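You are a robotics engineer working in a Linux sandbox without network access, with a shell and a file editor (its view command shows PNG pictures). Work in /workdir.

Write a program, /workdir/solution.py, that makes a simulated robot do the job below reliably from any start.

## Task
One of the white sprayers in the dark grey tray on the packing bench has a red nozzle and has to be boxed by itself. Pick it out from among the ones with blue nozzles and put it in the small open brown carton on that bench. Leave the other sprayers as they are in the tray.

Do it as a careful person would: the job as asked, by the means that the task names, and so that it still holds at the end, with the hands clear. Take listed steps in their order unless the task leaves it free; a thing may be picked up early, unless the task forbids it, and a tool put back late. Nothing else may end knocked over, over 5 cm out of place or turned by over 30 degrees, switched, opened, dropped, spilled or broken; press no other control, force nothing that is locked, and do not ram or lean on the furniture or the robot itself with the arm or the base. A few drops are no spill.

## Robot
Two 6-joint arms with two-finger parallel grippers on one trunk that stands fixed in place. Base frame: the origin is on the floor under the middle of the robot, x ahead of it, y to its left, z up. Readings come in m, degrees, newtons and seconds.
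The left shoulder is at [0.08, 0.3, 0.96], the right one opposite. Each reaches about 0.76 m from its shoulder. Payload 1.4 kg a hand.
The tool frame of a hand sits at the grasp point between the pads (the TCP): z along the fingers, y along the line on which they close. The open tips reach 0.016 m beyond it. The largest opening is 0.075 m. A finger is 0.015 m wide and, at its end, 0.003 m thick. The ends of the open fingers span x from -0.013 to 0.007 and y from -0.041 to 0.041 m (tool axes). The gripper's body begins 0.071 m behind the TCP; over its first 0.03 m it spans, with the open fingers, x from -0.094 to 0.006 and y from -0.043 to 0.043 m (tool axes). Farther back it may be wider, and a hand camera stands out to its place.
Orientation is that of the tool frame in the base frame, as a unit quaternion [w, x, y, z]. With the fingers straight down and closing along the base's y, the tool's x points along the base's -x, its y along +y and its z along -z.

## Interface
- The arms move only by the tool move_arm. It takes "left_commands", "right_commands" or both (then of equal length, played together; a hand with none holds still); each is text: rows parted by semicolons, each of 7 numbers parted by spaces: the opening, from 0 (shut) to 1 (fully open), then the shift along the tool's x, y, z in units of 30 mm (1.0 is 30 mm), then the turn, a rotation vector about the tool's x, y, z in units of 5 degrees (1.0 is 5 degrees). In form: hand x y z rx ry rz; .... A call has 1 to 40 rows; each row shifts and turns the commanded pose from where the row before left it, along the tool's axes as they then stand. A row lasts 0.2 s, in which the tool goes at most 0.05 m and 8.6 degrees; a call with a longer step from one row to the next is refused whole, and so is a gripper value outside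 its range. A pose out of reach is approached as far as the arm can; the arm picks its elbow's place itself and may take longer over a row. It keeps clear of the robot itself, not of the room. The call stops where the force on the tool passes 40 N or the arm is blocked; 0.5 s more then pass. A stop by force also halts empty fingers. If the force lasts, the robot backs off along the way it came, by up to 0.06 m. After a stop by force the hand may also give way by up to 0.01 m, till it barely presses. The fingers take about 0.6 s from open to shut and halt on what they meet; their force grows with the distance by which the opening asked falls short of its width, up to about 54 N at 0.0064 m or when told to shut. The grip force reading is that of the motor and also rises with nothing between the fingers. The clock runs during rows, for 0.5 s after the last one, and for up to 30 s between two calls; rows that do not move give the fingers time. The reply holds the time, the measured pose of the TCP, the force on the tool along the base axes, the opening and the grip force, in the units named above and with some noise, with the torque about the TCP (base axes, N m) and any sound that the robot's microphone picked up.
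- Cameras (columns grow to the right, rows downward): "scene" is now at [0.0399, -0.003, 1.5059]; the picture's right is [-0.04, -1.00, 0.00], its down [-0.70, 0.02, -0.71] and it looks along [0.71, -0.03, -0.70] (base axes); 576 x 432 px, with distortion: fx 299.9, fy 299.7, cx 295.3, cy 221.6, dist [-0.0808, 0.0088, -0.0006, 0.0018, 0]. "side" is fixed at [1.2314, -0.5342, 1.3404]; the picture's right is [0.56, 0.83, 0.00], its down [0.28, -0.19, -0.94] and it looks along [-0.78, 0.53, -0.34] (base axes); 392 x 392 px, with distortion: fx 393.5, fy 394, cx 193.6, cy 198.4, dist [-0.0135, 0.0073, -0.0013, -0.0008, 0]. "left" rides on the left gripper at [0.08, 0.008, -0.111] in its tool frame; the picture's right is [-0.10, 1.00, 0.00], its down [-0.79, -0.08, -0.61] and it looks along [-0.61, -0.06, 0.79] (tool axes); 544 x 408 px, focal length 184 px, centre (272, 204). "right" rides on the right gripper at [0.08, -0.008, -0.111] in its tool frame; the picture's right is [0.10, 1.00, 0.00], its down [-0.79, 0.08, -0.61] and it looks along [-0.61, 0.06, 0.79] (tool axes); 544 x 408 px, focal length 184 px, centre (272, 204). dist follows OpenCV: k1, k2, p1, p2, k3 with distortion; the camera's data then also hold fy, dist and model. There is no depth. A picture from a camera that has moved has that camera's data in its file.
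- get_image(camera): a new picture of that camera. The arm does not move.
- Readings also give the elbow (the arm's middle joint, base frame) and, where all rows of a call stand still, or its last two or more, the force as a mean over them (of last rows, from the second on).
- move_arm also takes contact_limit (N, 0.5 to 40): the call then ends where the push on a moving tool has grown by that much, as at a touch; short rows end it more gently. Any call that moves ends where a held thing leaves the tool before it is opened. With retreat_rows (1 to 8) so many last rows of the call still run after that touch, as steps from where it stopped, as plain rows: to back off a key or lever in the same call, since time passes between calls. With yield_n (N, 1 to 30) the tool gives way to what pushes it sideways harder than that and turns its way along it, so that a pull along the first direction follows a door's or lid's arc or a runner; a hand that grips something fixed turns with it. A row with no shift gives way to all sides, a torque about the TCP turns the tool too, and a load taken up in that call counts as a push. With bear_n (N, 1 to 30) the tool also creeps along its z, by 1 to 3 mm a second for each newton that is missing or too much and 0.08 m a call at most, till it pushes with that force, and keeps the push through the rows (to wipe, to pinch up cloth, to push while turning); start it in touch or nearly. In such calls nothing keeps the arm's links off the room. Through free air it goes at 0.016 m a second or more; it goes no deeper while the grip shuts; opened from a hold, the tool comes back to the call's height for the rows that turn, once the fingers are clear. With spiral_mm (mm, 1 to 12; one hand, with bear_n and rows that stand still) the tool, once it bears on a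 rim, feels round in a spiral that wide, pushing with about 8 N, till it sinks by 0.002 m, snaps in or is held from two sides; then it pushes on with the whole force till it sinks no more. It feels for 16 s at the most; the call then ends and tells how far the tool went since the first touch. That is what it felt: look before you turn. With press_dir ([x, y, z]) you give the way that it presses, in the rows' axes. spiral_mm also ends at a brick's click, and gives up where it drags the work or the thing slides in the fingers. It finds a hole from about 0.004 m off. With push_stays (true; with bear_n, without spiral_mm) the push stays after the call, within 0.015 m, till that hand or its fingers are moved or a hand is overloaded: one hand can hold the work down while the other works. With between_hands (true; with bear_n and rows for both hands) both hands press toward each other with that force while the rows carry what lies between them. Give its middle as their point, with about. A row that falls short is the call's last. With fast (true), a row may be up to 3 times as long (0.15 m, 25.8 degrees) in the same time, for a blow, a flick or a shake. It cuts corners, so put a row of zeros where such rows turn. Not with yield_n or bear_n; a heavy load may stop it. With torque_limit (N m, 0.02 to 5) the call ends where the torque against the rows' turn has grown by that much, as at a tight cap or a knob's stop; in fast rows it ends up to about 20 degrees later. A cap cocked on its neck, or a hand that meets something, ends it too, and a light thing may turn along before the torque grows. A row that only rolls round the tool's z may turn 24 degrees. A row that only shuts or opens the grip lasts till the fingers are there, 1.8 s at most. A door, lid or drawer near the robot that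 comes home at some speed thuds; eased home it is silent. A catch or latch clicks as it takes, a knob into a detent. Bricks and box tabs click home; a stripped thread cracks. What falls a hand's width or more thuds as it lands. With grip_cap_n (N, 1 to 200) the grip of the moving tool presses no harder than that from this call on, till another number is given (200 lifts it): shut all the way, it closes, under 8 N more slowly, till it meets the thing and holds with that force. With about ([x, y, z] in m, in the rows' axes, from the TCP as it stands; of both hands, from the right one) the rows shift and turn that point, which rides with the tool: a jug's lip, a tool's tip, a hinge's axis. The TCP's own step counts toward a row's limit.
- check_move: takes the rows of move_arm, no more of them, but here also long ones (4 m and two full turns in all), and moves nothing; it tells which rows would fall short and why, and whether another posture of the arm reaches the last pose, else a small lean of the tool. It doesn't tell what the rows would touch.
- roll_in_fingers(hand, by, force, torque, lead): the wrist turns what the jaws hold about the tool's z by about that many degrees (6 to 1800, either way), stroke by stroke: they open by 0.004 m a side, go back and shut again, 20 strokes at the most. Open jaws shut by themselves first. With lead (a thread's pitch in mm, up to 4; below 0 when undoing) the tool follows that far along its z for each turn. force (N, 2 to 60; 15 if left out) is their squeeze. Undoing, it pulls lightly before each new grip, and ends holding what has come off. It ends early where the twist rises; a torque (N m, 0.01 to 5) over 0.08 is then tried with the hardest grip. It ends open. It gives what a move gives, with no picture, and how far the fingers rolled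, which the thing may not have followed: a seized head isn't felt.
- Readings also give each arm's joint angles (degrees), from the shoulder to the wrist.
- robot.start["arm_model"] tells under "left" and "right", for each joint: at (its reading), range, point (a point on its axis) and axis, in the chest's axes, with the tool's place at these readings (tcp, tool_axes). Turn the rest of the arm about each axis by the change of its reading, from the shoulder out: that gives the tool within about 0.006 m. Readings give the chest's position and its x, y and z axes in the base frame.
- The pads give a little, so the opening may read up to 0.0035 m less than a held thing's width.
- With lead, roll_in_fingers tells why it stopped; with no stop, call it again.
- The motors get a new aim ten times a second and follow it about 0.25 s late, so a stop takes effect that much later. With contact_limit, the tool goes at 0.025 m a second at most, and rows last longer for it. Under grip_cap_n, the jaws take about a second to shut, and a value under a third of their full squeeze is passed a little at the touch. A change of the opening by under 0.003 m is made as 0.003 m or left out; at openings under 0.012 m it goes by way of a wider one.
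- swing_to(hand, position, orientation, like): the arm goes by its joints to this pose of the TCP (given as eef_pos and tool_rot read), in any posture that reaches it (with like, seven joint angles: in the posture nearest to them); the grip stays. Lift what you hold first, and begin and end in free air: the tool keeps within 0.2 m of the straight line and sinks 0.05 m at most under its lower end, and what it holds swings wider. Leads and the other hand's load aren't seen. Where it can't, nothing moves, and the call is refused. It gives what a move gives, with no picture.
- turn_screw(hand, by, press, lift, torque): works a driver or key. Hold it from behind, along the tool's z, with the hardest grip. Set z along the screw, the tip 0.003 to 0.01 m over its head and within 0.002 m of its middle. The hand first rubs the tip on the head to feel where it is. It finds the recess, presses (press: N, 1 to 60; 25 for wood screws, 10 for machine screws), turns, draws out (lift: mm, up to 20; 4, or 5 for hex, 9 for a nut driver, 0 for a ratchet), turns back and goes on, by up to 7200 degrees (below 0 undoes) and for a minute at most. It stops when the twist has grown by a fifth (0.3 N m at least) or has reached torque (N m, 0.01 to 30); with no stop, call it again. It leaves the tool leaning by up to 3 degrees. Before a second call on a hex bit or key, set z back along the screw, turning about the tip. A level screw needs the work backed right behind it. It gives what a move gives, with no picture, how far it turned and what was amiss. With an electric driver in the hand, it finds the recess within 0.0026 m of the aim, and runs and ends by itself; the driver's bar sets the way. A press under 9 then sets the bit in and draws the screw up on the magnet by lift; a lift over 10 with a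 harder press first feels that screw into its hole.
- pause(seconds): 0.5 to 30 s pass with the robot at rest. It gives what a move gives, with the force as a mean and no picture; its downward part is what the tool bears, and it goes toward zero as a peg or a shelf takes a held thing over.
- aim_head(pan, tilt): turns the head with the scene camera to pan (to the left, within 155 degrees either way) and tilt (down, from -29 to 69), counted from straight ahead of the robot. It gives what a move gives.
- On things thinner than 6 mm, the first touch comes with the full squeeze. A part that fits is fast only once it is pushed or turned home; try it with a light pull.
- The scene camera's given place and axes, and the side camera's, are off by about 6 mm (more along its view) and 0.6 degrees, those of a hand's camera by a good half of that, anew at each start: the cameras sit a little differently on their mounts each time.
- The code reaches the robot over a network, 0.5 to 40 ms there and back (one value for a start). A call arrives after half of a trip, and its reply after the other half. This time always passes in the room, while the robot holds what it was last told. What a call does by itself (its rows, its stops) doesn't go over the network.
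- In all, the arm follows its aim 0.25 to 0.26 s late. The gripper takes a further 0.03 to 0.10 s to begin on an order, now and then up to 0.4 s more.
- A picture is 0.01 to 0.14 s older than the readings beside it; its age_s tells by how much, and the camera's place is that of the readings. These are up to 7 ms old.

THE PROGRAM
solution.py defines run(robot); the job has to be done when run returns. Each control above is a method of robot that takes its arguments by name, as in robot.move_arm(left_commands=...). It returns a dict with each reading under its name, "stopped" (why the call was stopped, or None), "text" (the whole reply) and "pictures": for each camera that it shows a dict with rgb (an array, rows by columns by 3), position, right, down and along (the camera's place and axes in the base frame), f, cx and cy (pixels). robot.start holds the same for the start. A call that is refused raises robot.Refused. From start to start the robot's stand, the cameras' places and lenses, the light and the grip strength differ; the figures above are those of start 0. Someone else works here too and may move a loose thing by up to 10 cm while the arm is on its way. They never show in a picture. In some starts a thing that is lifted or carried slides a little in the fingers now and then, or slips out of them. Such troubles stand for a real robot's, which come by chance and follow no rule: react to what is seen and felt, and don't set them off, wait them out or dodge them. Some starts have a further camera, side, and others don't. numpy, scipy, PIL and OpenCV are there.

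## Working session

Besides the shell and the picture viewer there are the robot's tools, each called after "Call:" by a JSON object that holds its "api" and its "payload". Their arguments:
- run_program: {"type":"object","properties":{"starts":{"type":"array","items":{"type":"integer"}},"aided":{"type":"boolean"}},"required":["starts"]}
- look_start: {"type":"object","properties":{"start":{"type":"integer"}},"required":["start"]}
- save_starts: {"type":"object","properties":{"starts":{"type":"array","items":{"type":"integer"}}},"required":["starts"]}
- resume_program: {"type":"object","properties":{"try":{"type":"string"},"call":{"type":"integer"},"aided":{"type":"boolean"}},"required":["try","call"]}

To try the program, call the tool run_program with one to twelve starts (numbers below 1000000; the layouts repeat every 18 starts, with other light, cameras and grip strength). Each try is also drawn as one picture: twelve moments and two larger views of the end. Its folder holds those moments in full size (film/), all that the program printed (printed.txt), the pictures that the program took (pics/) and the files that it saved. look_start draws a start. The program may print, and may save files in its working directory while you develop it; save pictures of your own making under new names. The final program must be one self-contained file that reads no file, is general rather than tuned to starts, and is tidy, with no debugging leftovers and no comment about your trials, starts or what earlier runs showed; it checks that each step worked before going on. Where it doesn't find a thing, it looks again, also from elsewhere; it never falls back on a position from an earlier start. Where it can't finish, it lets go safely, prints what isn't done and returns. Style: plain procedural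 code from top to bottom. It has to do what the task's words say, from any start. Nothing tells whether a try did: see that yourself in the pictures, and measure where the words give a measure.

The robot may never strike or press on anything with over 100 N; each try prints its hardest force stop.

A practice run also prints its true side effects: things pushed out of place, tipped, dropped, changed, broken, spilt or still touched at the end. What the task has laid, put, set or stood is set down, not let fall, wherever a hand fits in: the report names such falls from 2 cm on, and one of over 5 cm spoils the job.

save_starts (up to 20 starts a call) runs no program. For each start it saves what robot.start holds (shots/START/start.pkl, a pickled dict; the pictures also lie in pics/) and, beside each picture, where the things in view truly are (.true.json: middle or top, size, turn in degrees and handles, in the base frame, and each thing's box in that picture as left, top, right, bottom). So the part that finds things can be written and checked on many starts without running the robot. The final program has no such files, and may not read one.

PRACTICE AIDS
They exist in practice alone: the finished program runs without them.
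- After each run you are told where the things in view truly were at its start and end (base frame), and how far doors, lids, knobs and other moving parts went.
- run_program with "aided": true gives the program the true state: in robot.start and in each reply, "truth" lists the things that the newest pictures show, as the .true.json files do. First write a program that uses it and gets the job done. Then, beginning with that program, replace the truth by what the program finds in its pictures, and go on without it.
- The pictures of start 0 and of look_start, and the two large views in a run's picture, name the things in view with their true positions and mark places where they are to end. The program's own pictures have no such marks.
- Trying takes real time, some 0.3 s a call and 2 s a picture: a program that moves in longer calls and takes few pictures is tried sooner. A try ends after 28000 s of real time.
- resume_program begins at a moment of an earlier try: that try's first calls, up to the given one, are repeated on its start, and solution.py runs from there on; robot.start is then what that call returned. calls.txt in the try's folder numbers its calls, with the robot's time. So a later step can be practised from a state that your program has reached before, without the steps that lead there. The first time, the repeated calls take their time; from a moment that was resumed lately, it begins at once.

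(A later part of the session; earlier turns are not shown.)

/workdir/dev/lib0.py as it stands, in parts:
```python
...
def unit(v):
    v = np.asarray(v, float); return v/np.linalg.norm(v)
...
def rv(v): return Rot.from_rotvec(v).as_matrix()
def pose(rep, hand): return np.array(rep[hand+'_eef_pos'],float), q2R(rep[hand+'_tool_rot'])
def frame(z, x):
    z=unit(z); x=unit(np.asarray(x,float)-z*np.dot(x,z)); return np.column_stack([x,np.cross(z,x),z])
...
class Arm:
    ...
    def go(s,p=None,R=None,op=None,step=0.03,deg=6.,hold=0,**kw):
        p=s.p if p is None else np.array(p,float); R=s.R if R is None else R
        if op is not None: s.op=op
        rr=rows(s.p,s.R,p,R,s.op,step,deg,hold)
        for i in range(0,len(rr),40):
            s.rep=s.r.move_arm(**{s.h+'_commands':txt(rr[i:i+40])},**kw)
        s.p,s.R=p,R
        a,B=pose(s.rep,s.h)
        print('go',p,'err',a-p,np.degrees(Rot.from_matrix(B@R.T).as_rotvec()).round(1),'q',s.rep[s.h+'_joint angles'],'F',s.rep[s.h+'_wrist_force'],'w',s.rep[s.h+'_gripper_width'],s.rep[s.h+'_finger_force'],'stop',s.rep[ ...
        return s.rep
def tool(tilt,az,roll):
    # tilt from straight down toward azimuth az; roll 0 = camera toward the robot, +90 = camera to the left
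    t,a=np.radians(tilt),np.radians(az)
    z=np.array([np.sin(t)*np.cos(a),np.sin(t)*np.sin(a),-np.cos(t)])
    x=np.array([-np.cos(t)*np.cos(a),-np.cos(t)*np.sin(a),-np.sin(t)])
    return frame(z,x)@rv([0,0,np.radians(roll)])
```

View /workdir/runs/002_start0/film.png

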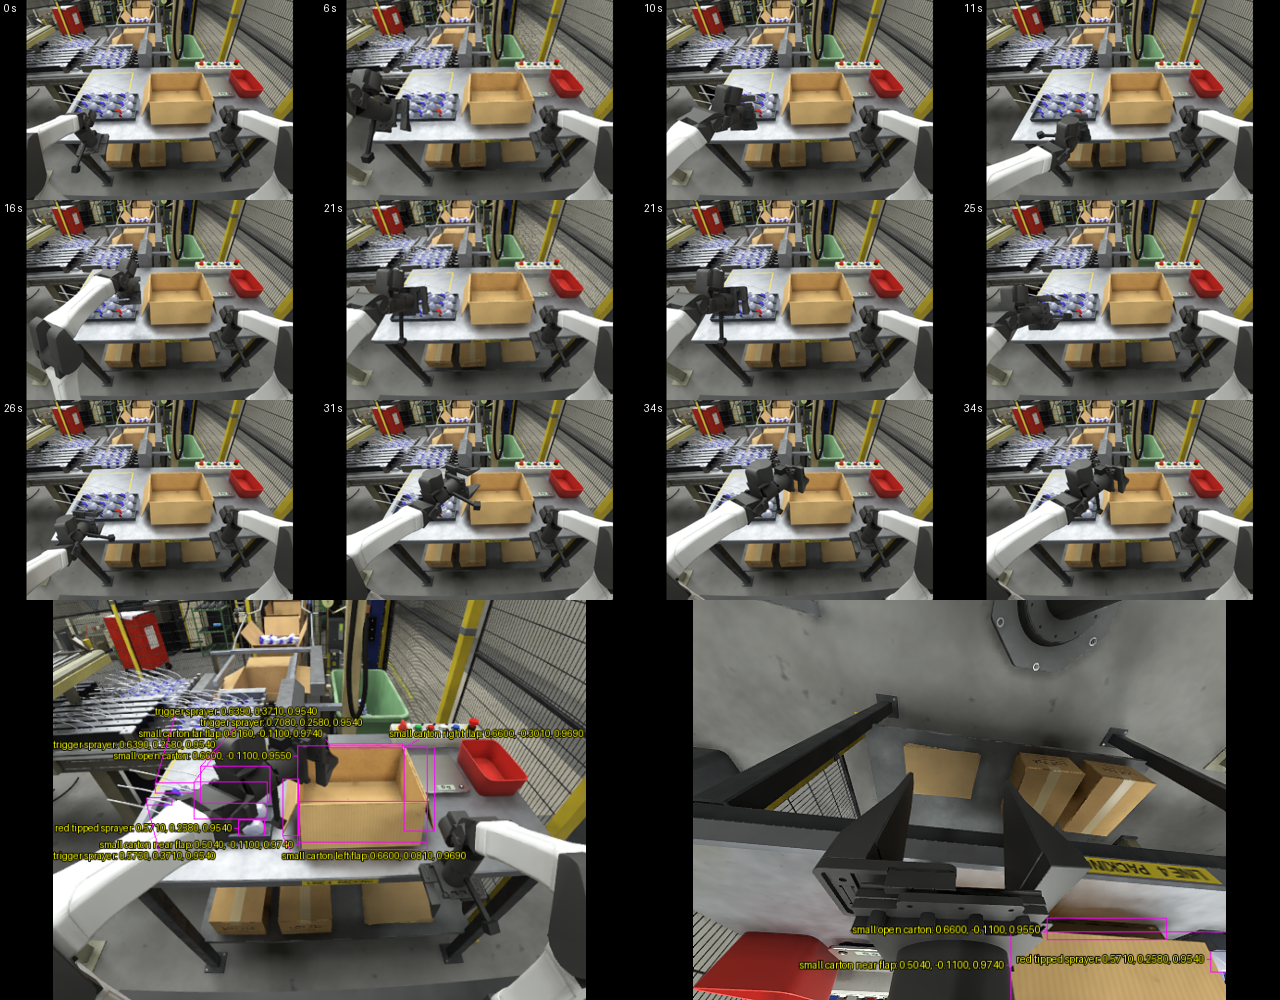

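```bash
cd /workdir; cat > dev/mont.py <<'EOF'
import sys
from PIL import Image, ImageDraw
out,cols,scale=sys.argv[1],int(sys.argv[2]),float(sys.argv[3])
ims=[Image.open(f).convert('RGB') for f in sys.argv[4:]]
w=int(max(i.width for i in ims)*scale);h=int(max(i.height for i in ims)*scale)
W=Image.new('RGB',(w*cols,h*((len(ims)+cols-1)//cols)))
for k,i in enumerate(ims):
    i=i.resize((int(i.width*scale),int(i.height*scale)),Image.BICUBIC)
    ImageDraw.Draw(i).text((3,3),'/'.join(sys.argv[4+k].split('/')[-3:]),fill=(255,255,0))
    W.paste(i,(w*(k%cols),h*(k//cols)))
W.save(out)
EOF
P=runs/002_start0/pics; python3 dev/mont.py v/a.png 3 1 $P/009_left.png $P/013_left.png $P/017_left.png $P/019_left.png $P/021_left.png $P/023_left.png $P/033_left.png $P/037_left.png $P/042_left.png
python3 - <<'EOF'
from PIL import Image
P='runs/002_start0/pics/'
W=Image.new('RGB',(1600,800))
for k,n in enumerate(['011','015','025','031','035','039','044','048']):
    W.paste(Image.open(P+n+'_side.png').crop((192,30,392,230) if k<6 else (120,30,320,230)).resize((400,400),Image.BICUBIC).point(lambda v:255*(v/255)**.6),(400*(k%4),400*(k//4)))
W.save('v/b.png')
EOF
```

```text
(no output)
```

View /workdir/v/a.png

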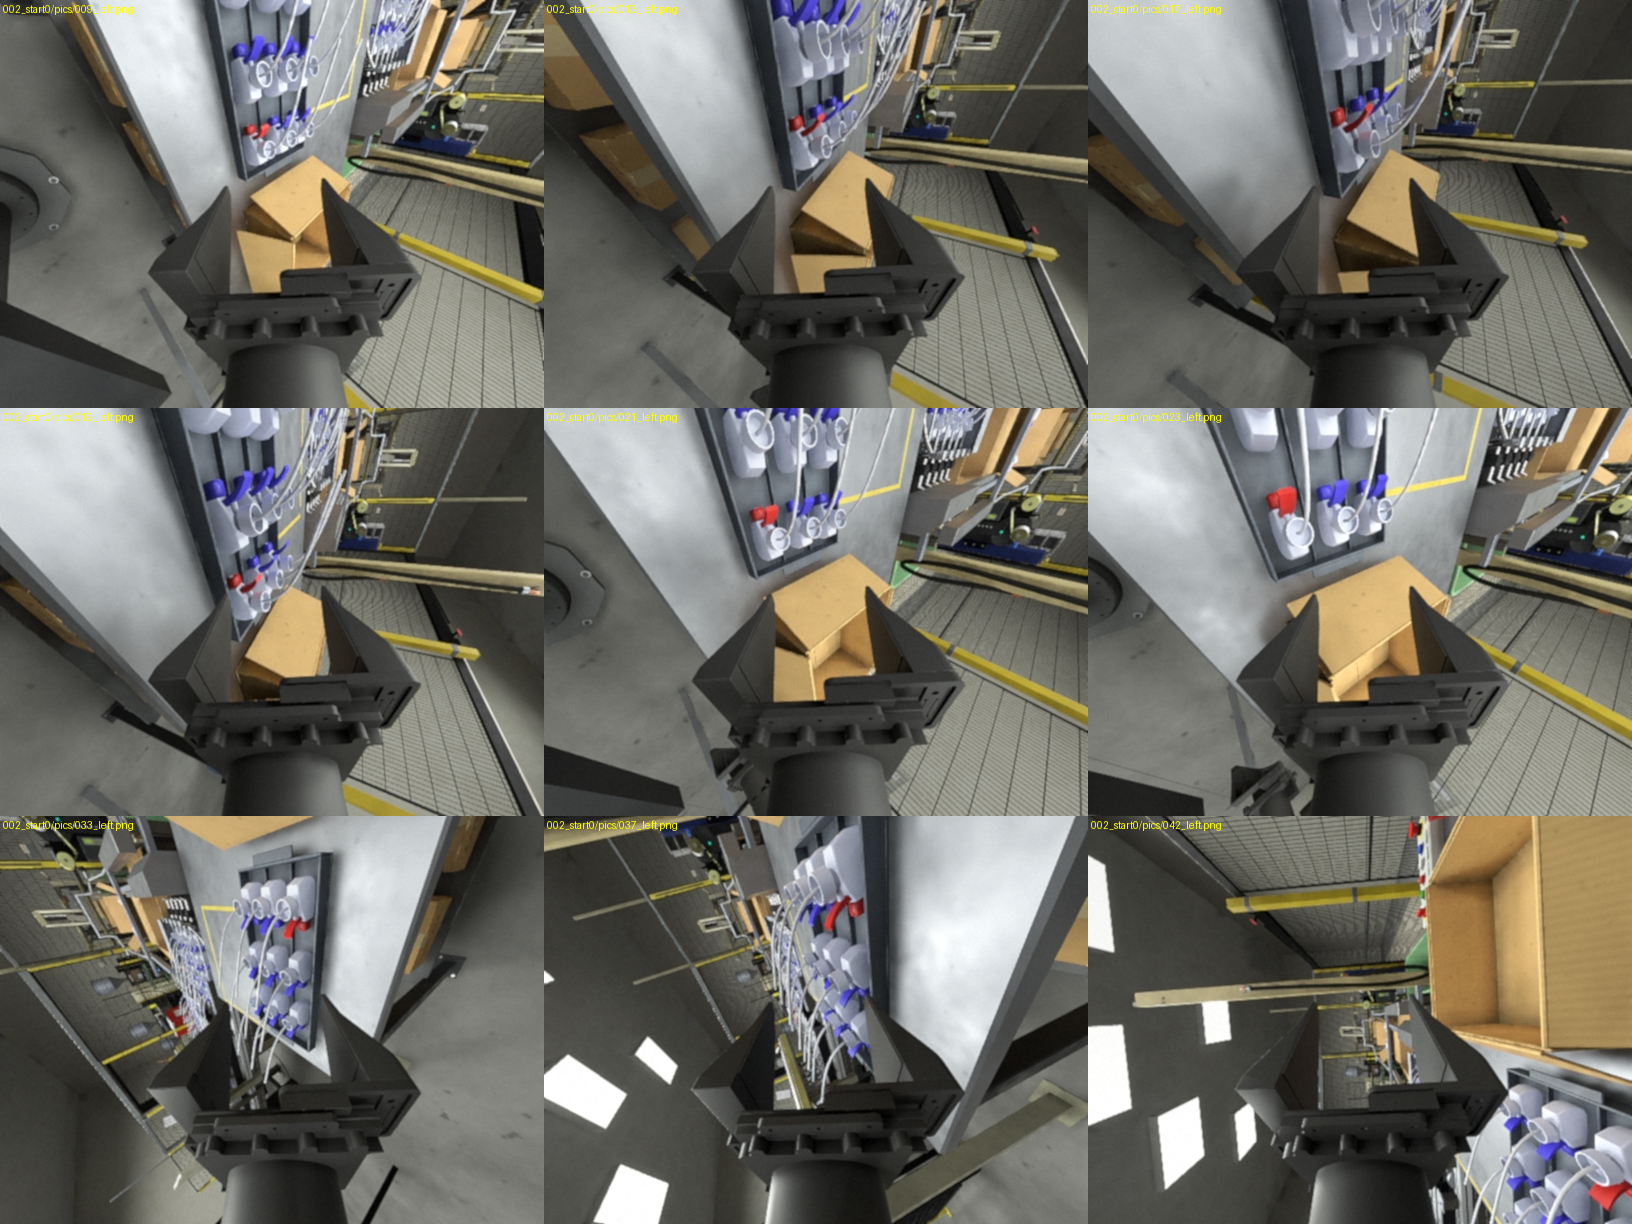

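View /workdir/v/b.png

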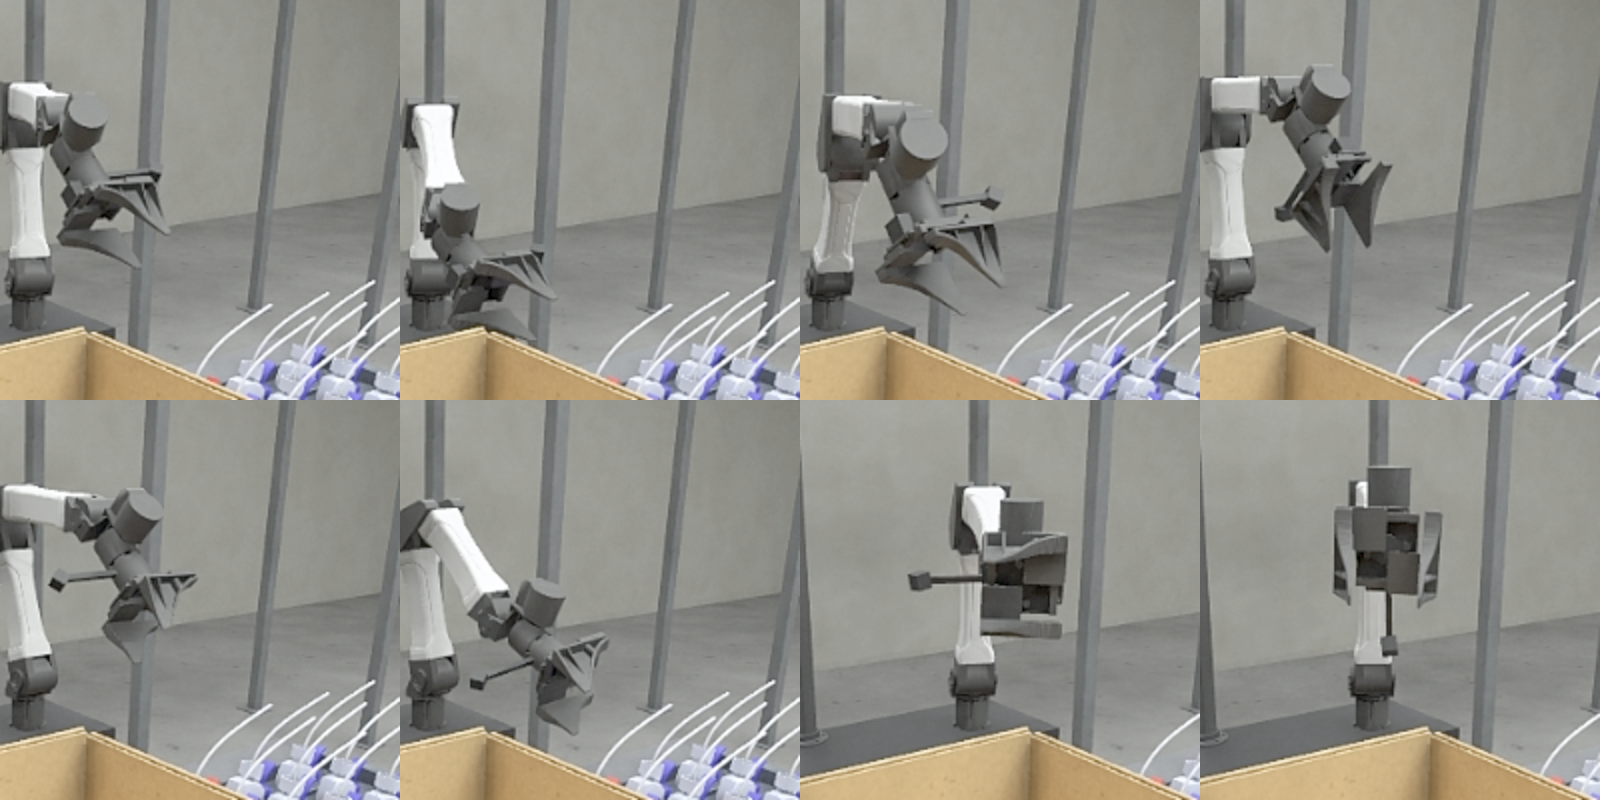

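```bash
cd /workdir/dev; cat >> lib0.py <<'EOF'
def project(pic, P):
    P=np.asarray(P,float); d=P-pic['position']
    z=d@pic['along']; x=d@pic['right']/z; y=d@pic['down']/z
    if 'dist' in pic:
        k1,k2,p1,p2,k3=pic['dist']; r=x*x+y*y; s=1+r*(k1+r*(k2+r*k3))
        x,y=x*s+2*p1*x*y+p2*(r+2*x*x), y*s+p1*(r+2*y*y)+2*p2*x*y
    return np.stack([pic['f']*x+pic['cx'],pic.get('fy',pic['f'])*y+pic['cy']],-1)
def sample(pic,P,img=None):
    uv=project(pic,P).astype(np.float32)
    return cv2.remap(pic['rgb'] if img is None else img,uv[...,0]-.5,uv[...,1]-.5,cv2.INTER_CUBIC)
EOF
cat > rect.py <<'EOF'
exec(open('lib0.py').read())
import json
acc=[]
for s in [14,8,13,2,0,3,4,9,10,17,15]:
    d=pickle.load(open(f'../shots/{s}/start.pkl','rb')); pic=d['pictures']['scene']
    t=[t for t in json.load(open(f'../shots/{s}/pics/000_scene.true.json'))['things'] if t['name'].startswith('red')][0]
    c=np.array(t['centre']); u,w=np.meshgrid(np.linspace(0.13,-0.13,1041),np.linspace(0.17,-0.03,801))
    P=np.stack([c[0]-0.035*u,c[1]+u,0.884+w],-1)
    im=sample(pic,P).astype(np.float32)
    red=(im[...,0]-im[...,1:].max(-1)*1.5).clip(0); red[:,:400]=0; red[:,800:]=0
    m=cv2.moments((red>red.max()*.3).astype(np.uint8)); cx,cy=m['m10']/m['m00'],m['m01']/m['m00']
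    print(s,0.13-cx/4000,0.17-cy/4000)
    acc.append((im,cx,cy))
mx,my=np.mean([a[1] for a in acc]),np.mean([a[2] for a in acc])
A=np.mean([cv2.warpAffine(im/im[300:700,500:900].mean((0,1))*140,np.float32([[1,0,mx-cx],[0,1,my-cy]]),(1041,801)) for im,cx,cy in acc],0).clip(0,255).astype(np.uint8)
for k in range(-12,13,2):
    x=int((0.13-k/100)*4000); cv2.line(A,(x,0),(x,800),(0,160,0),1); cv2.putText(A,str(k),(x+2,12),0,.45,(255,255,0))
for k in range(0,17,2):
    y=int((0.17-k/100)*4000); cv2.line(A,(0,y),(1040,y),(0,160,0),1); cv2.putText(A,str(k),(2,y-2),0,.45,(255,255,0))
cv2.imwrite('../v/a.png',A[...,::-1])
EOF
python3 rect.py
```

```text
14 -0.01738800026114773 0.03350510870274859
8 -0.027880136160983254 0.017070520544643947
13 -0.02911692368101662 0.035494484900406964
2 -0.034533169270276054 0.028605642342535154
0 -0.028496995390187685 0.036385763088574274
3 -0.031128647039364854 0.027191597750578916
4 -0.027355977608956417 0.034888924430227924
9 -0.023856066640116802 0.03413034315677688
10 -0.008420931579664698 0.04461537413111627
17 -0.0408664510456572 0.041671983922627664
15 -0.027313932610024433 0.04092544697432765
```

View /workdir/v/a.png

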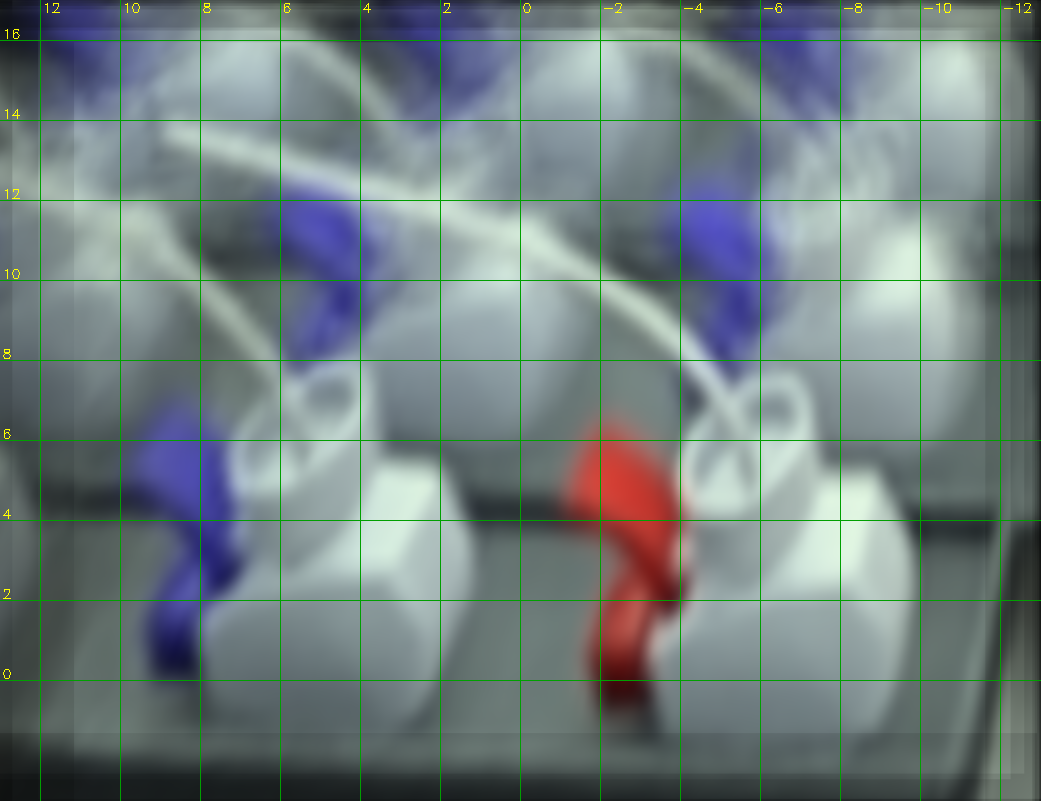

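```bash
cd /workdir/dev; cat > ov.py <<'EOF'
exec(open('lib0.py').read())
log=pickle.load(open('../runs/002_start0/log.pkl','rb'))
TUBE=np.array([(-5.8,5.0),(-5.3,6.6),(-4.0,8.3),(-2,9.8),(0,11.0),(2,11.8),(4,12.4),(6,13.0),(9.3,13.8)])/100
def line(im,pic,P,col,S):
    P=np.array(P); Q=np.concatenate([np.linspace(a,b,12) for a,b in zip(P[:-1],P[1:])])
    Q=Q[(Q-pic['position'])@pic['along']>0.02]
    if len(Q)>1: cv2.polylines(im,[(project(pic,Q)*S*16).astype(np.int32)],False,col,1,cv2.LINE_AA,4)
out=[]
for c,r in log:
    if c!='left': continue
    pic=r['pictures'][c]; S=1
    im=np.ascontiguousarray(pic['rgb']).copy()
    line(im,pic,[[0.571-0.035*u,0.258+u,0.884+w] for u,w in TUBE],(0,255,0),S)
    line(im,pic,[[0.64+a*.105,0.33+b*.205,0.908] for a,b in [(-1,-1),(1,-1),(1,1),(-1,1),(-1,-1)]],(255,0,255),S)
    line(im,pic,[[0.66+a*.13,-0.11+b*.165,1.03] for a,b in [(-1,-1),(1,-1),(1,1),(-1,1),(-1,-1)]],(0,255,255),S)
    out.append(im)
out=[out[i] for i in (0,2,4,6,7,8)]
cv2.imwrite('../v/a.png',np.vstack([np.hstack(out[:3]),np.hstack(out[3:6])])[...,::-1])
print(log[0][1]['taken'], log[0][1]['truth'][0] if isinstance(log[0][1]['truth'],list) else log[0][1]['truth'].keys())
EOF
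python3 ov.py
```

```text
 {'name': 'red tipped sprayer', 'centre': [0.571, 0.258, 0.954], 'size': [0.188, 0.029, 0.14], 'yaw': -88.0, 'tilt': 0, 'foot_top_z': [0.884, 1.024]}
```

View /workdir/v/a.png

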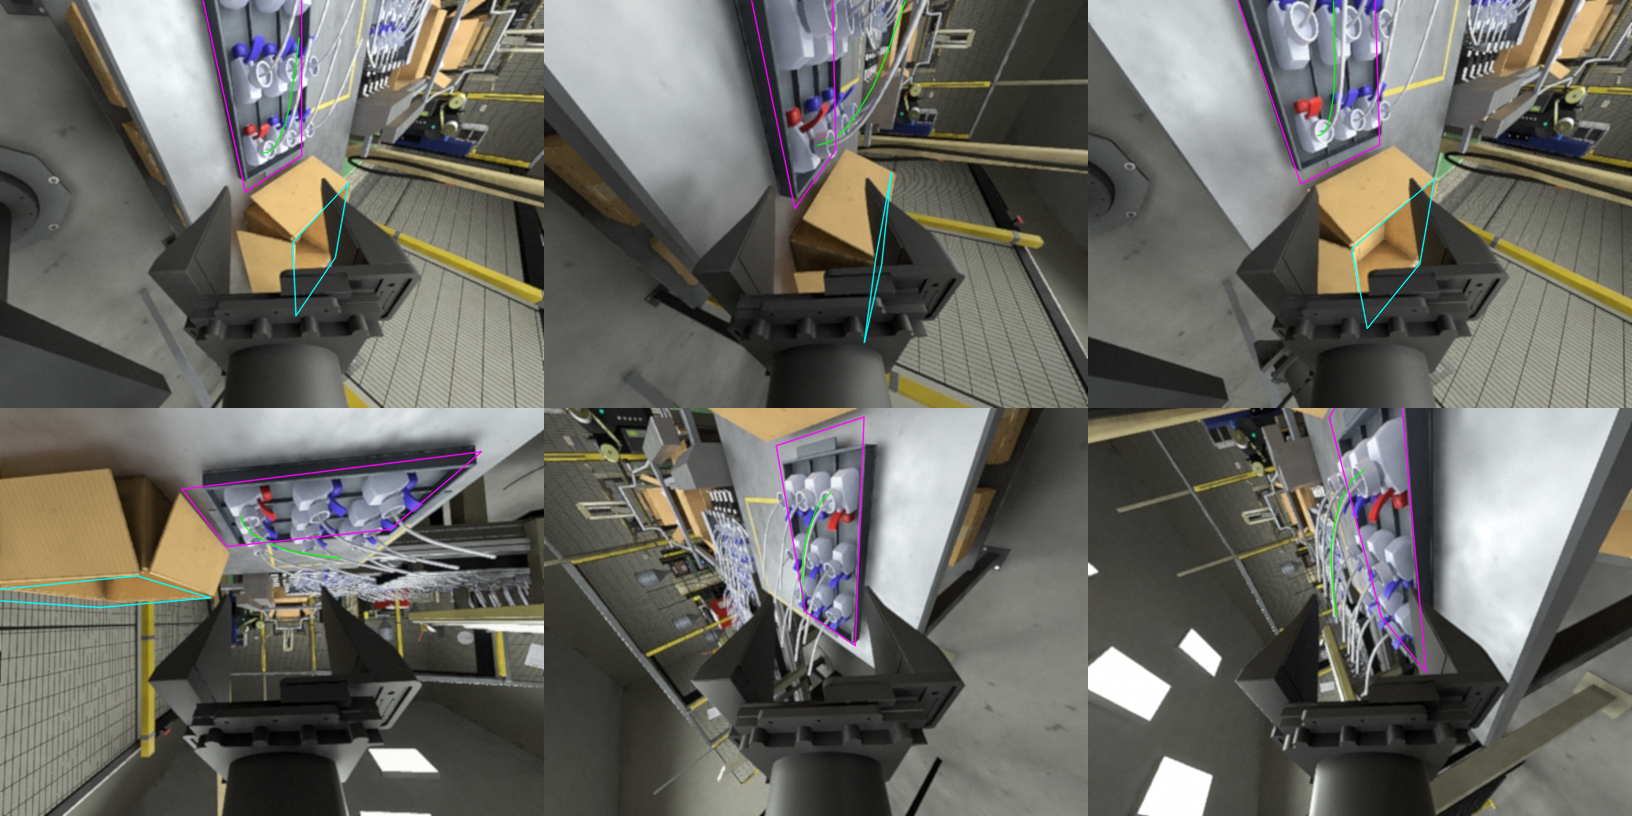

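```bash
cd /workdir/dev; cat > plan0.py <<'EOF'
exec(open('lib0.py').read())
from scipy.optimize import minimize, differential_evolution
st=pickle.load(open('../shots/0/start.pkl','rb'))
TUBE=np.array([(-5.8,5.0),(-5.3,6.6),(-4.0,8.3),(-2,9.8),(0,11.0),(2,11.8),(4,12.4),(6,13.0),(9.3,13.9)])/100
# sprayer frame: x=u (to tip), y=n, z=w
HEAD=np.array([(u,n,w) for u,w in [(-.085,0),(-.094,.02),(-.085,.04),(-.035,0),(-.018,.005),(-.015,.053),(-.07,.062)] for n in (-.012,.012)])
SP=np.vstack([HEAD,[(u,0,w) for u,w in TUBE]])
def handpts(w):
    P=[]
    for z,xm,t in [(0.016,-.013,.003),(-.005,-.02,.008),(-.025,-.035,.013),(-.045,-.06,.018),(-.061,-.094,.021)]:
        for x in np.linspace(xm,.007,4):
            for s in(-1,1): P.append((x,s*(w/2+t),z))
    for x in np.linspace(-.094,.006,6):
        for y in np.linspace(-.043,.043,5):
            for z in(-.071,-.086,-.101): P.append((x,y,z))
    for a in np.arange(8)*np.pi/4:
        for z in (-.12,-.15,-.18,-.21,-.24): P.append((-.044+.033*np.cos(a),.033*np.sin(a),z))
    for a in(-1,1):
        for b in(-1,1):
            for c in(-1,1): P.append((.087+.014*a,.008+.014*b,-.12+.014*c))
    for x in (0,.02,.04,.06): P.append((x,.008,-.125))
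    return np.array(P)
HP=handpts(0.03)
def reach(p,R,sy=0.3):
    # closed form: wrist-pitch joint place
    j6=p+R@np.array([-.0436,0,-.1666]); d=j6[:2]-[.06,sy]; r=np.linalg.norm(d); e=np.r_[d/r,0]; n=np.array([-e[1],e[0],0])
    z=R[:,2]; zp=z-n*(z@n); zp/=np.linalg.norm(zp)
    j5=j6-.0738*zp; v=j5-(np.array([.06,sy,.96])+.02*e)
    ax=np.cross(zp,n)
    roll=np.degrees(np.arctan2(R[:,0]@np.cross(z,ax),R[:,0]@ax))
    return .516-np.linalg.norm(v),roll
def wall(P,c):
    q=np.abs(P[:,:2]-c)-[.13,.165]; out=q.max(1)
    h=np.where(out>0,np.maximum(out-np.clip((1.035-P[:,2])*.42,0,.05),0),np.maximum(-out-.008,0))
    return np.hypot(h,np.maximum(P[:,2]-1.034,0))
def grasp(side,alpha,beta,ug=.068):
    t=unit([1,0,.275]); g=np.array([ug,0,.130+(ug-.06)*.275])
    dn=np.cross(t,[0,1,0]); dn*=-np.sign(dn[2])
    z=dn*np.cos(alpha)+np.array([0,-1,0])*np.sin(alpha)
    z=z*np.cos(beta)-t*np.sin(beta)
    R=frame(z,t*side); return g+R[:,2]*0.003,R
def ev(v,c,side,pitch,sy,lean=0):
    x,y,yaw,al,be=v
    g,G=grasp(side,al,be)
    S=rv([0,0,yaw])@rv([lean,0,0])@rv([0,-pitch,0])
    P=SP@S.T; o=np.array([x,y,.886-P[:,2].min()]); P=P+o
    up=SP@rv([0,0,yaw]).T; up=up+P[0]-up[0]
    ins=min(-(np.abs(Q[:,:2]-c)-[.122,.157]).max() for Q in(P,up))
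    p,R=o+S@g,S@G
    rm,roll=reach(p,R,sy)
    cl=wall(HP@R.T+p,c).min()
    return ins,rm,cl,roll,p,R
if __name__=='__main__':
  print(reach(*pose(st,'left')))
  for name,c in [('far',(.66,-.16)),('mid',(.66,-.11))]:
    for side in(-1,1):
      for pitch in (0,15,30,45):
        def f(v):
            ins,rm,cl,roll,p,R=ev(v,np.array(c),side,np.radians(pitch),.3)
            return -min(ins,rm+.01,cl)+max(0,abs(roll)-112)*.01
        r=differential_evolution(f,[(.5,.8),(-.3,0.05),(0,3.3),(0,1.6),(-1.2,1.4)],seed=0,maxiter=60,popsize=12,polish=False)
        ins,rm,cl,roll,p,R=ev(r.x,np.array(c),side,np.radians(pitch),.3)
        print(name,side,pitch,'ins %.3f reach %.3f clear %.3f roll %.0f'%(ins,rm,cl,roll),'yaw,al,be',np.degrees(r.x[2:]).round(),p,'tilt %.0f'%np.degrees(np.arccos(-R[2,2])))
EOF
time python3 plan0.py
```

```text
(np.float64(0.20012885943362357), np.float64(-179.6577899028753))
far -1 0 ins 0.014 reach 0.052 clear 0.000 roll 106 yaw,al,be [ 28.  86. -51.] [ 0.7086 -0.0294  1.0187] tilt 99
far -1 15 ins 0.024 reach 0.013 clear 0.023 roll 105 yaw,al,be [114.  89.  55.] [ 0.6368 -0.0875  1.052 ] tilt 65
far -1 30 ins 0.015 reach 0.005 clear 0.027 roll 112 yaw,al,be [96. 80. 20.] [ 0.5684 -0.1293  1.0759] tilt 69
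far -1 45 ins -0.025 reach -0.035 clear 0.033 roll 112 yaw,al,be [94. 73. 15.] [ 0.5321 -0.1404  1.0866] tilt 69
far 1 0 ins 0.003 reach 0.009 clear 0.000 roll -52 yaw,al,be [ 12.  48. -31.] [ 0.704  -0.0636  1.0169] tilt 65
far 1 15 ins 0.032 reach 0.007 clear 0.017 roll -56 yaw,al,be [39. 60. -7.] [ 0.6914 -0.0767  1.0522] tilt 69
far 1 30 ins 0.021 reach 0.011 clear 0.021 roll -43 yaw,al,be [46. 81. 11.] [ 0.6866 -0.107   1.0763] tilt 76
far 1 45 ins 0.021 reach 0.011 clear 0.021 roll -31 yaw,al,be [22. 36. 14.] [ 0.6103 -0.0864  1.0859] tilt 53
mid -1 0 ins 0.040 reach 0.006 clear 0.016 roll 110 yaw,al,be [ 51.  57. -37.] [ 0.693  -0.0448  1.0174] tilt 75
mid -1 15 ins 0.029 reach 0.018 clear 0.028 roll 103 yaw,al,be [107.  80.  44.] [ 0.6477 -0.0441  1.0519] tilt 62
mid -1 30 ins 0.027 reach 0.017 clear 0.029 roll 112 yaw,al,be [97. 78. 17.] [ 0.5811 -0.0906  1.0759] tilt 69
mid -1 45 ins -0.013 reach -0.022 clear 0.036 roll 112 yaw,al,be [94. 70. 10.] [ 0.5439 -0.1029  1.0867] tilt 71
mid 1 0 ins 0.051 reach 0.009 clear 0.019 roll -80 yaw,al,be [77. 73. 36.] [ 0.7005 -0.0574  1.0171] tilt 68
mid 1 15 ins 0.029 reach 0.019 clear 0.029 roll -92 yaw,al,be [116.  69.  80.] [ 0.6204 -0.0416  1.0516] tilt 57
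mid 1 30 ins 0.028 reach 0.018 clear 0.028 roll -42 yaw,al,be [57. 88. 19.] [ 0.6937 -0.0767  1.0762] tilt 75
mid 1 45 ins 0.025 reach 0.015 clear 0.025 roll -33 yaw,al,be [27. 39. 18.] [ 0.613  -0.0553  1.0857] tilt 50
real	0m11.627s
user	0m11.680s
sys	0m0.059s
```

```bash
cd /workdir/dev; sed -i 's/ax=np.cross(zp,n)/ax=np.cross(n,zp)/; s/maxiter=60,popsize=12/maxiter=150,popsize=20,tol=1e-3/' plan0.py; time python3 plan0.py
```

```text
(np.float64(0.20012885943362357), np.float64(0.34221009712471))
far -1 0 ins 0.027 reach 0.002 clear 0.012 roll -104 yaw,al,be [124.  71.  52.] [ 0.6574 -0.1331  1.017 ] tilt 66
far -1 15 ins 0.024 reach 0.014 clear 0.024 roll -58 yaw,al,be [69. 92. 32.] [ 0.6201 -0.1243  1.0526] tilt 76
far -1 30 ins 0.030 reach 0.020 clear 0.030 roll -46 yaw,al,be [69. 91. 19.] [ 0.6117 -0.1389  1.0763] tilt 78
far -1 45 ins 0.028 reach 0.018 clear 0.028 roll -27 yaw,al,be [30. 53. -5.] [ 0.6157 -0.1138  1.087 ] tilt 77
far 1 0 ins 0.018 reach 0.008 clear 0.018 roll 52 yaw,al,be [128.  45.  79.] [ 0.6567 -0.0837  1.017 ] tilt 67
far 1 15 ins 0.023 reach 0.013 clear 0.023 roll 84 yaw,al,be [120.  71.  80.] [ 0.6061 -0.0837  1.0517] tilt 57
far 1 30 ins 0.019 reach 0.009 clear 0.019 roll 112 yaw,al,be [96. 86. 45.] [ 0.5716 -0.134   1.0754] tilt 58
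far 1 45 ins -0.016 reach -0.026 clear 0.026 roll 112 yaw,al,be [90. 76. 28.] [ 0.5368 -0.1507  1.0861] tilt 59
mid -1 0 ins 0.019 reach 0.009 clear 0.019 roll -55 yaw,al,be [ 33.  46. -52.] [ 0.7026 -0.0332  1.0176] tilt 78
mid -1 15 ins 0.029 reach 0.019 clear 0.029 roll -63 yaw,al,be [65. 67. 16.] [ 0.6355 -0.042   1.0519] tilt 62
mid -1 30 ins 0.035 reach 0.025 clear 0.035 roll -52 yaw,al,be [87. 92. 34.] [ 0.5917 -0.1009  1.0758] tilt 68
mid -1 45 ins 0.036 reach 0.026 clear 0.036 roll -33 yaw,al,be [75. 92.  9.] [ 0.6007 -0.1475  1.0873] tilt 83
mid 1 0 ins 0.024 reach 0.014 clear 0.024 roll 65 yaw,al,be [120.  53.  70.] [ 0.6676 -0.0376  1.0168] tilt 63
mid 1 15 ins 0.029 reach 0.019 clear 0.029 roll 85 yaw,al,be [121.  69.  80.] [ 0.6245 -0.0393  1.0516] tilt 57
mid 1 30 ins 0.025 reach 0.015 clear 0.025 roll 112 yaw,al,be [96. 83. 54.] [ 0.5775 -0.0906  1.0751] tilt 51
mid 1 45 ins -0.003 reach -0.013 clear 0.029 roll 112 yaw,al,be [90. 73. 26.] [ 0.5498 -0.1135  1.0862] tilt 60
real	0m45.029s
user	0m44.282s
sys	0m0.054s
```

```bash
cd /workdir/dev; cat > plan1.py <<'EOF'
exec(open('plan0.py').read().split("if __name__")[0])
for name,c in [('far',(.66,-.16)),('mid',(.66,-.11)),('+10',(.76,-.11))]:
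    for side in(-1,1):
      for pitch in (0,20):
        def f(v):
            ins,rm,cl,roll,p,R=ev(v,np.array(c),side,np.radians(pitch),-.3)
            return -min(ins,rm+.01,cl)+max(0,abs(roll)-112)*.01
        r=differential_evolution(f,[(.5,.9),(-.3,0.05),(-3.2,3.2),(-1.6,1.6),(-1.2,1.4)],seed=0,maxiter=200,popsize=20,tol=1e-3,polish=False)
        ins,rm,cl,roll,p,R=ev(r.x,np.array(c),side,np.radians(pitch),-.3)
        print(name,side,pitch,'ins %.3f reach %.3f clear %.3f roll %.0f'%(ins,rm,cl,roll),'yaw,al,be',np.degrees(r.x[2:]).round(),p,'tilt %.0f'%np.degrees(np.arccos(-R[2,2])))
EOF
time python3 plan1.py
```

```text
far -1 0 ins 0.054 reach 0.044 clear 0.054 roll -39 yaw,al,be [ 60.  26. -51.] [ 0.6936 -0.1149  1.0172] tilt 70
far -1 20 ins 0.053 reach 0.043 clear 0.053 roll 72 yaw,al,be [-116.  -73.   39.] [ 0.6705 -0.1921  1.0609] tilt 57
far 1 0 ins 0.047 reach 0.037 clear 0.047 roll -103 yaw,al,be [-79. -52.   4.] [ 0.7108 -0.2456  1.0164] tilt 52
far 1 20 ins 0.052 reach 0.042 clear 0.052 roll -91 yaw,al,be [-132.  -65.   78.] [ 0.6464 -0.2049  1.0606] tilt 51
mid -1 0 ins 0.059 reach 0.039 clear 0.049 roll 58 yaw,al,be [-52. -41. -41.] [ 0.7099 -0.1722  1.0171] tilt 68
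mid -1 20 ins 0.051 reach 0.041 clear 0.051 roll 74 yaw,al,be [-120.  -77.   46.] [ 0.6659 -0.1468  1.0609] tilt 57
mid 1 0 ins 0.041 reach 0.031 clear 0.041 roll 100 yaw,al,be [108.  54.  -5.] [ 0.681  -0.0665  1.0166] tilt 58
mid 1 20 ins 0.050 reach 0.040 clear 0.050 roll -88 yaw,al,be [-134.  -67.   80.] [ 0.6455 -0.1583  1.0607] tilt 51
+10 -1 0 ins 0.027 reach 0.007 clear 0.017 roll 84 yaw,al,be [-102.  -71.   23.] [ 0.7693 -0.1403  1.017 ] tilt 67
+10 -1 20 ins 0.027 reach 0.017 clear 0.027 roll 58 yaw,al,be [-75. -59.   5.] [ 0.7082 -0.1633  1.0611] tilt 62
+10 1 0 ins 0.017 reach 0.007 clear 0.017 roll 5 yaw,al,be [182.   2.  72.] [ 0.7053 -0.2143  1.0165] tilt 56
+10 1 20 ins 0.029 reach 0.010 clear 0.020 roll 112 yaw,al,be [149.  90.  38.] [ 0.7519 -0.1315  1.0615] tilt 69
real	0m26.936s
user	0m27.053s
sys	0m0.056s
```

```bash
cd /workdir/dev; python3 - <<'EOF'
s=open('plan0.py').read().split("def ev(")[0].split("TUBE=",1)[1]
open('geo0.py','w').write("TUBE="+s+'''
def seat(v,h,floor):
    S=rv([0,0,v[2]])@rv([v[4],0,0])@rv([0,-v[3],0])
    return np.array([v[0],v[1],floor+h-(SP@S.T)[:,2].min()]),S
def margins(o,S,g,G,c,sy):
    p,R=o+S@g,S@G
    rm,roll=reach(p,R,sy)
    P=SP@S.T+o
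    ins=-(np.abs(P[:,:2]-c)-[.122,.157]).max(1)
    ins=ins+np.maximum(P[:,2]-1.04,0)
    H=HP@R.T+p
    q=(np.abs(H[:,:2]-c)-[.126,.161]).max(1)
    cl=np.maximum(np.abs(q+.0)-.004-np.where(q>0,np.clip((1.035-H[:,2])*.42,0,.05),0),0)
    cl=np.hypot(cl,np.maximum(H[:,2]-1.034,0))+np.minimum(H[:,2]-1.034,0)*(q>0)*.5
    return np.array([ins.min(),rm+.01,cl.min(),(116-abs(roll))*.004])
def plan(g,G,c,sy=.3):
    def poses(v):
        return [seat(v[:5]*(1-t)+v[5:]*t,0.18*t,.886) for t in np.linspace(0,1,6)]
    def res(v):
        M=np.array([margins(o,S,g,G,c,sy) for o,S in poses(v)])
        o,S=poses(v)[0]
        up=SP@rv([0,0,v[2]]).T; up=up+(o+S@SP[0])-up[0]
        M=np.r_[M.ravel(),-(np.abs(up[:,:2]-c)-[.122,.157]).max()]
        return np.r_[np.exp(-(M-.03)/.012),v[3]*1.5,v[4]*4,(v[5:]-v[:5])*[2,2,.5,.5,.5]]
    best=min((least_squares(res,np.r_[c[0]-.04,c[1]+.04,y,.5,0,c[0]-.04,c[1]+.07,y,.2,0],x_scale=[.02,.02,.2,.2,.2]*2,max_nfev=60) for y in (1.1,1.5)),key=lambda r:r.cost)
    P=poses(best.x)
    print('plan',best.x[:2],np.degrees(best.x[2:5]).round(),best.x[5:7],np.degrees(best.x[7:]).round(),np.array([margins(o,S,g,G,c,sy) for o,S in P]).min(0))
    return [(o+S@g,S@G) for o,S in P]
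''')
EOF
cat > t.py <<'EOF'
exec(open('lib0.py').read()); exec(open('geo0.py').read())
for al,be in [(90,20),(90,35),(75,20),(75,35),(60,20),(60,0),(90,45)]:
  g,G=grasp(-1,np.radians(al),np.radians(be))
  print(al,be)
  for c in [(.66,-.16),(.66,-.11),(.61,-.11)]:
    t=time.time(); P=plan(g,G,np.array(c))
print(time.time()-t)
EOF
python3 t.py
```

```text
90 20
plan [ 0.6215 -0.1437] [70. 38. -8.] [ 0.6445 -0.0706] [ 75.  17. -21.] [0.0402 0.0356 0.0301 0.247 ]
plan [ 0.6191 -0.0914] [72. 32. -1.] [0.6604 0.0271] [ 64.  36. -25.] [0.0413 0.0436 0.033  0.2836]
plan [ 0.5622 -0.0994] [86. 30.  4.] [ 0.5476 -0.069 ] [ 97.  27. -14.] [0.0538 0.056  0.0355 0.2477]
90 35
plan [ 0.6305 -0.1346] [ 67.  32. -14.] [ 0.6453 -0.0182] [ 77.  41. -36.] [0.0428 0.0344 0.0314 0.3047]
plan [ 0.599  -0.0994] [92. 29. -4.] [ 0.6362 -0.1087] [ 86.  -2. -15.] [0.0476 0.0392 0.0323 0.178 ]
plan [ 0.571  -0.1042] [89. 25.  2.] [ 0.5654 -0.0546] [86. 10. -9.] [0.0617 0.047  0.0386 0.2137]
75 20
plan [ 0.6426 -0.1263] [ 57.  33. -12.] [ 0.6586 -0.0592] [ 63.  21. -30.] [0.042  0.0358 0.0323 0.2434]
plan [ 0.636  -0.0892] [65. 27. -7.] [ 0.6695 -0.0931] [ 79.  13. -34.] [0.0465 0.0381 0.0337 0.2324]
plan [ 0.5789 -0.0997] [72. 28. -2.] [ 0.5905 -0.0612] [ 86.  12. -19.] [0.0513 0.0491 0.0388 0.2024]
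75 35
plan [ 0.6198 -0.1366] [ 73.  30. -14.] [ 0.6872 -0.0827] [ 63.   5. -42.] [0.0396 0.0323 0.0281 0.1781]
plan [ 0.6408 -0.086 ] [77. 20. -8.] [ 0.6212 -0.0535] [ 90.  -1. -16.] [0.0628 0.0337 0.0301 0.1563]
plan [ 0.5816 -0.1023] [81. 16.  1.] [ 0.5742 -0.0822] [ 88.   5. -14.] [0.0657 0.0417 0.037  0.1688]
60 20
plan [ 0.6514 -0.1155] [ 48.  35. -17.] [ 0.6947 -0.0502] [ 54.   7. -44.] [0.0407 0.0367 0.0354 0.1643]
plan [ 0.6483 -0.0735] [ 56.  25. -13.] [0.6994 0.0048] [ 64.  11. -39.] [0.0451 0.0371 0.0358 0.189 ]
plan [ 0.5858 -0.0849] [72. 13. -2.] [ 0.5794 -0.0618] [ 84.  -2. -13.] [0.0562 0.0422 0.0358 0.1224]
60 0
plan [ 0.6282 -0.1322] [ 60.  39. -12.] [ 0.6527 -0.0158] [102.   6. -31.] [0.0322 0.0364 0.0282 0.1984]
plan [ 0.6263 -0.0891] [65. 35. -8.] [ 0.6553 -0.0216] [ 75.  16. -25.] [0.0364 0.0388 0.0305 0.2129]
plan [ 0.57   -0.0918] [72. 29. -3.] [ 0.5846 -0.0301] [ 74.   1. -11.] [0.0406 0.0407 0.0315 0.1441]
90 45
plan [ 0.5942 -0.1399] [95. 27. -9.] [ 0.6239 -0.0946] [ 83.   2. -18.] [0.0416 0.0323 0.0256 0.2016]
plan [ 0.6068 -0.0889] [107.  25.  -3.] [ 0.5992 -0.0164] [94.  5. -6.] [0.0554 0.0357 0.0298 0.1931]
plan [ 0.5766 -0.1022] [92. 21.  1.] [ 0.5756 -0.0651] [95.  5. -6.] [0.0694 0.0483 0.0377 0.1862]
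0.4720644950866699
```

```bash
cd /workdir/dev; cat > e2.py <<'EOF'
def run(robot):
    log=[]; T={}
    def upd(r):
        for t in r['truth']: T[t['name']]=t
    def shot(tag,*cams):
        for c in cams:
            r=robot.get_image(camera=c); log.append((tag,c,r,L.rep)); upd(r)
        t=T['red tipped sprayer']; print('##',tag,t['centre'],t['yaw'],t['tilt'],t['foot_top_z'],T['small carton near flap']['pivot'],T['small carton near flap']['axis'])
    upd(robot.start)
    L=Arm(robot,'left')
    g,G=grasp(-1,np.radians(75),np.radians(25))
    def target():
        t=T['red tipped sprayer']; S=rv([0,0,np.radians(t['yaw']+180)]); o=np.r_[t['centre'][:2],.884]
        return o+S@g,S@G
    L.go([0.30,0.3,1.0])
    p,R=target()
    L.go([p[0]-.15,p[1]-.06,1.08],tool(50,0,0),op=.7); shot('side','left','scene')
    p,R=target()
    L.go(p-R[:,2]*.07,R); shot('pre','left','scene')
    p,R=target()
    L.go(p-R[:,2]*.07,R)
    L.go(p,R,step=.015,hold=1); shot('at','left','scene','side')
    L.go(op=0,hold=3,grip_cap_n=25); shot('shut','left','side')
    L.go(p+[-.005,0,.06],step=.015); shot('lift','left','scene','side')
    f=T['small carton near flap']; c=np.array(f['pivot'][:2])+[.132,0]
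    P=plan(g,G,c)
    L.go(p+[-.03,0,.19]); shot('high','scene')
    L.go(*P[-1]); shot('over','left','scene','side')
    for q in P[-2:0:-1]: L.go(*q,step=.02)
    shot('low','left','scene','side')
    L.go(*P[0],step=.01,hold=1); shot('down','left','scene','side')
    L.go(op=.4,hold=2); shot('open','left','side')
    L.go(L.p-L.R[:,2]*.05+[0,0,.01],step=.01); shot('back','left','scene','side')
    L.go([.35,.2,1.15]); shot('end','scene')
    pickle.dump(log,open('log.pkl','wb'))
EOF
cat lib0.py geo0.py e2.py > ../solution.py
```

```text
(no output)
```

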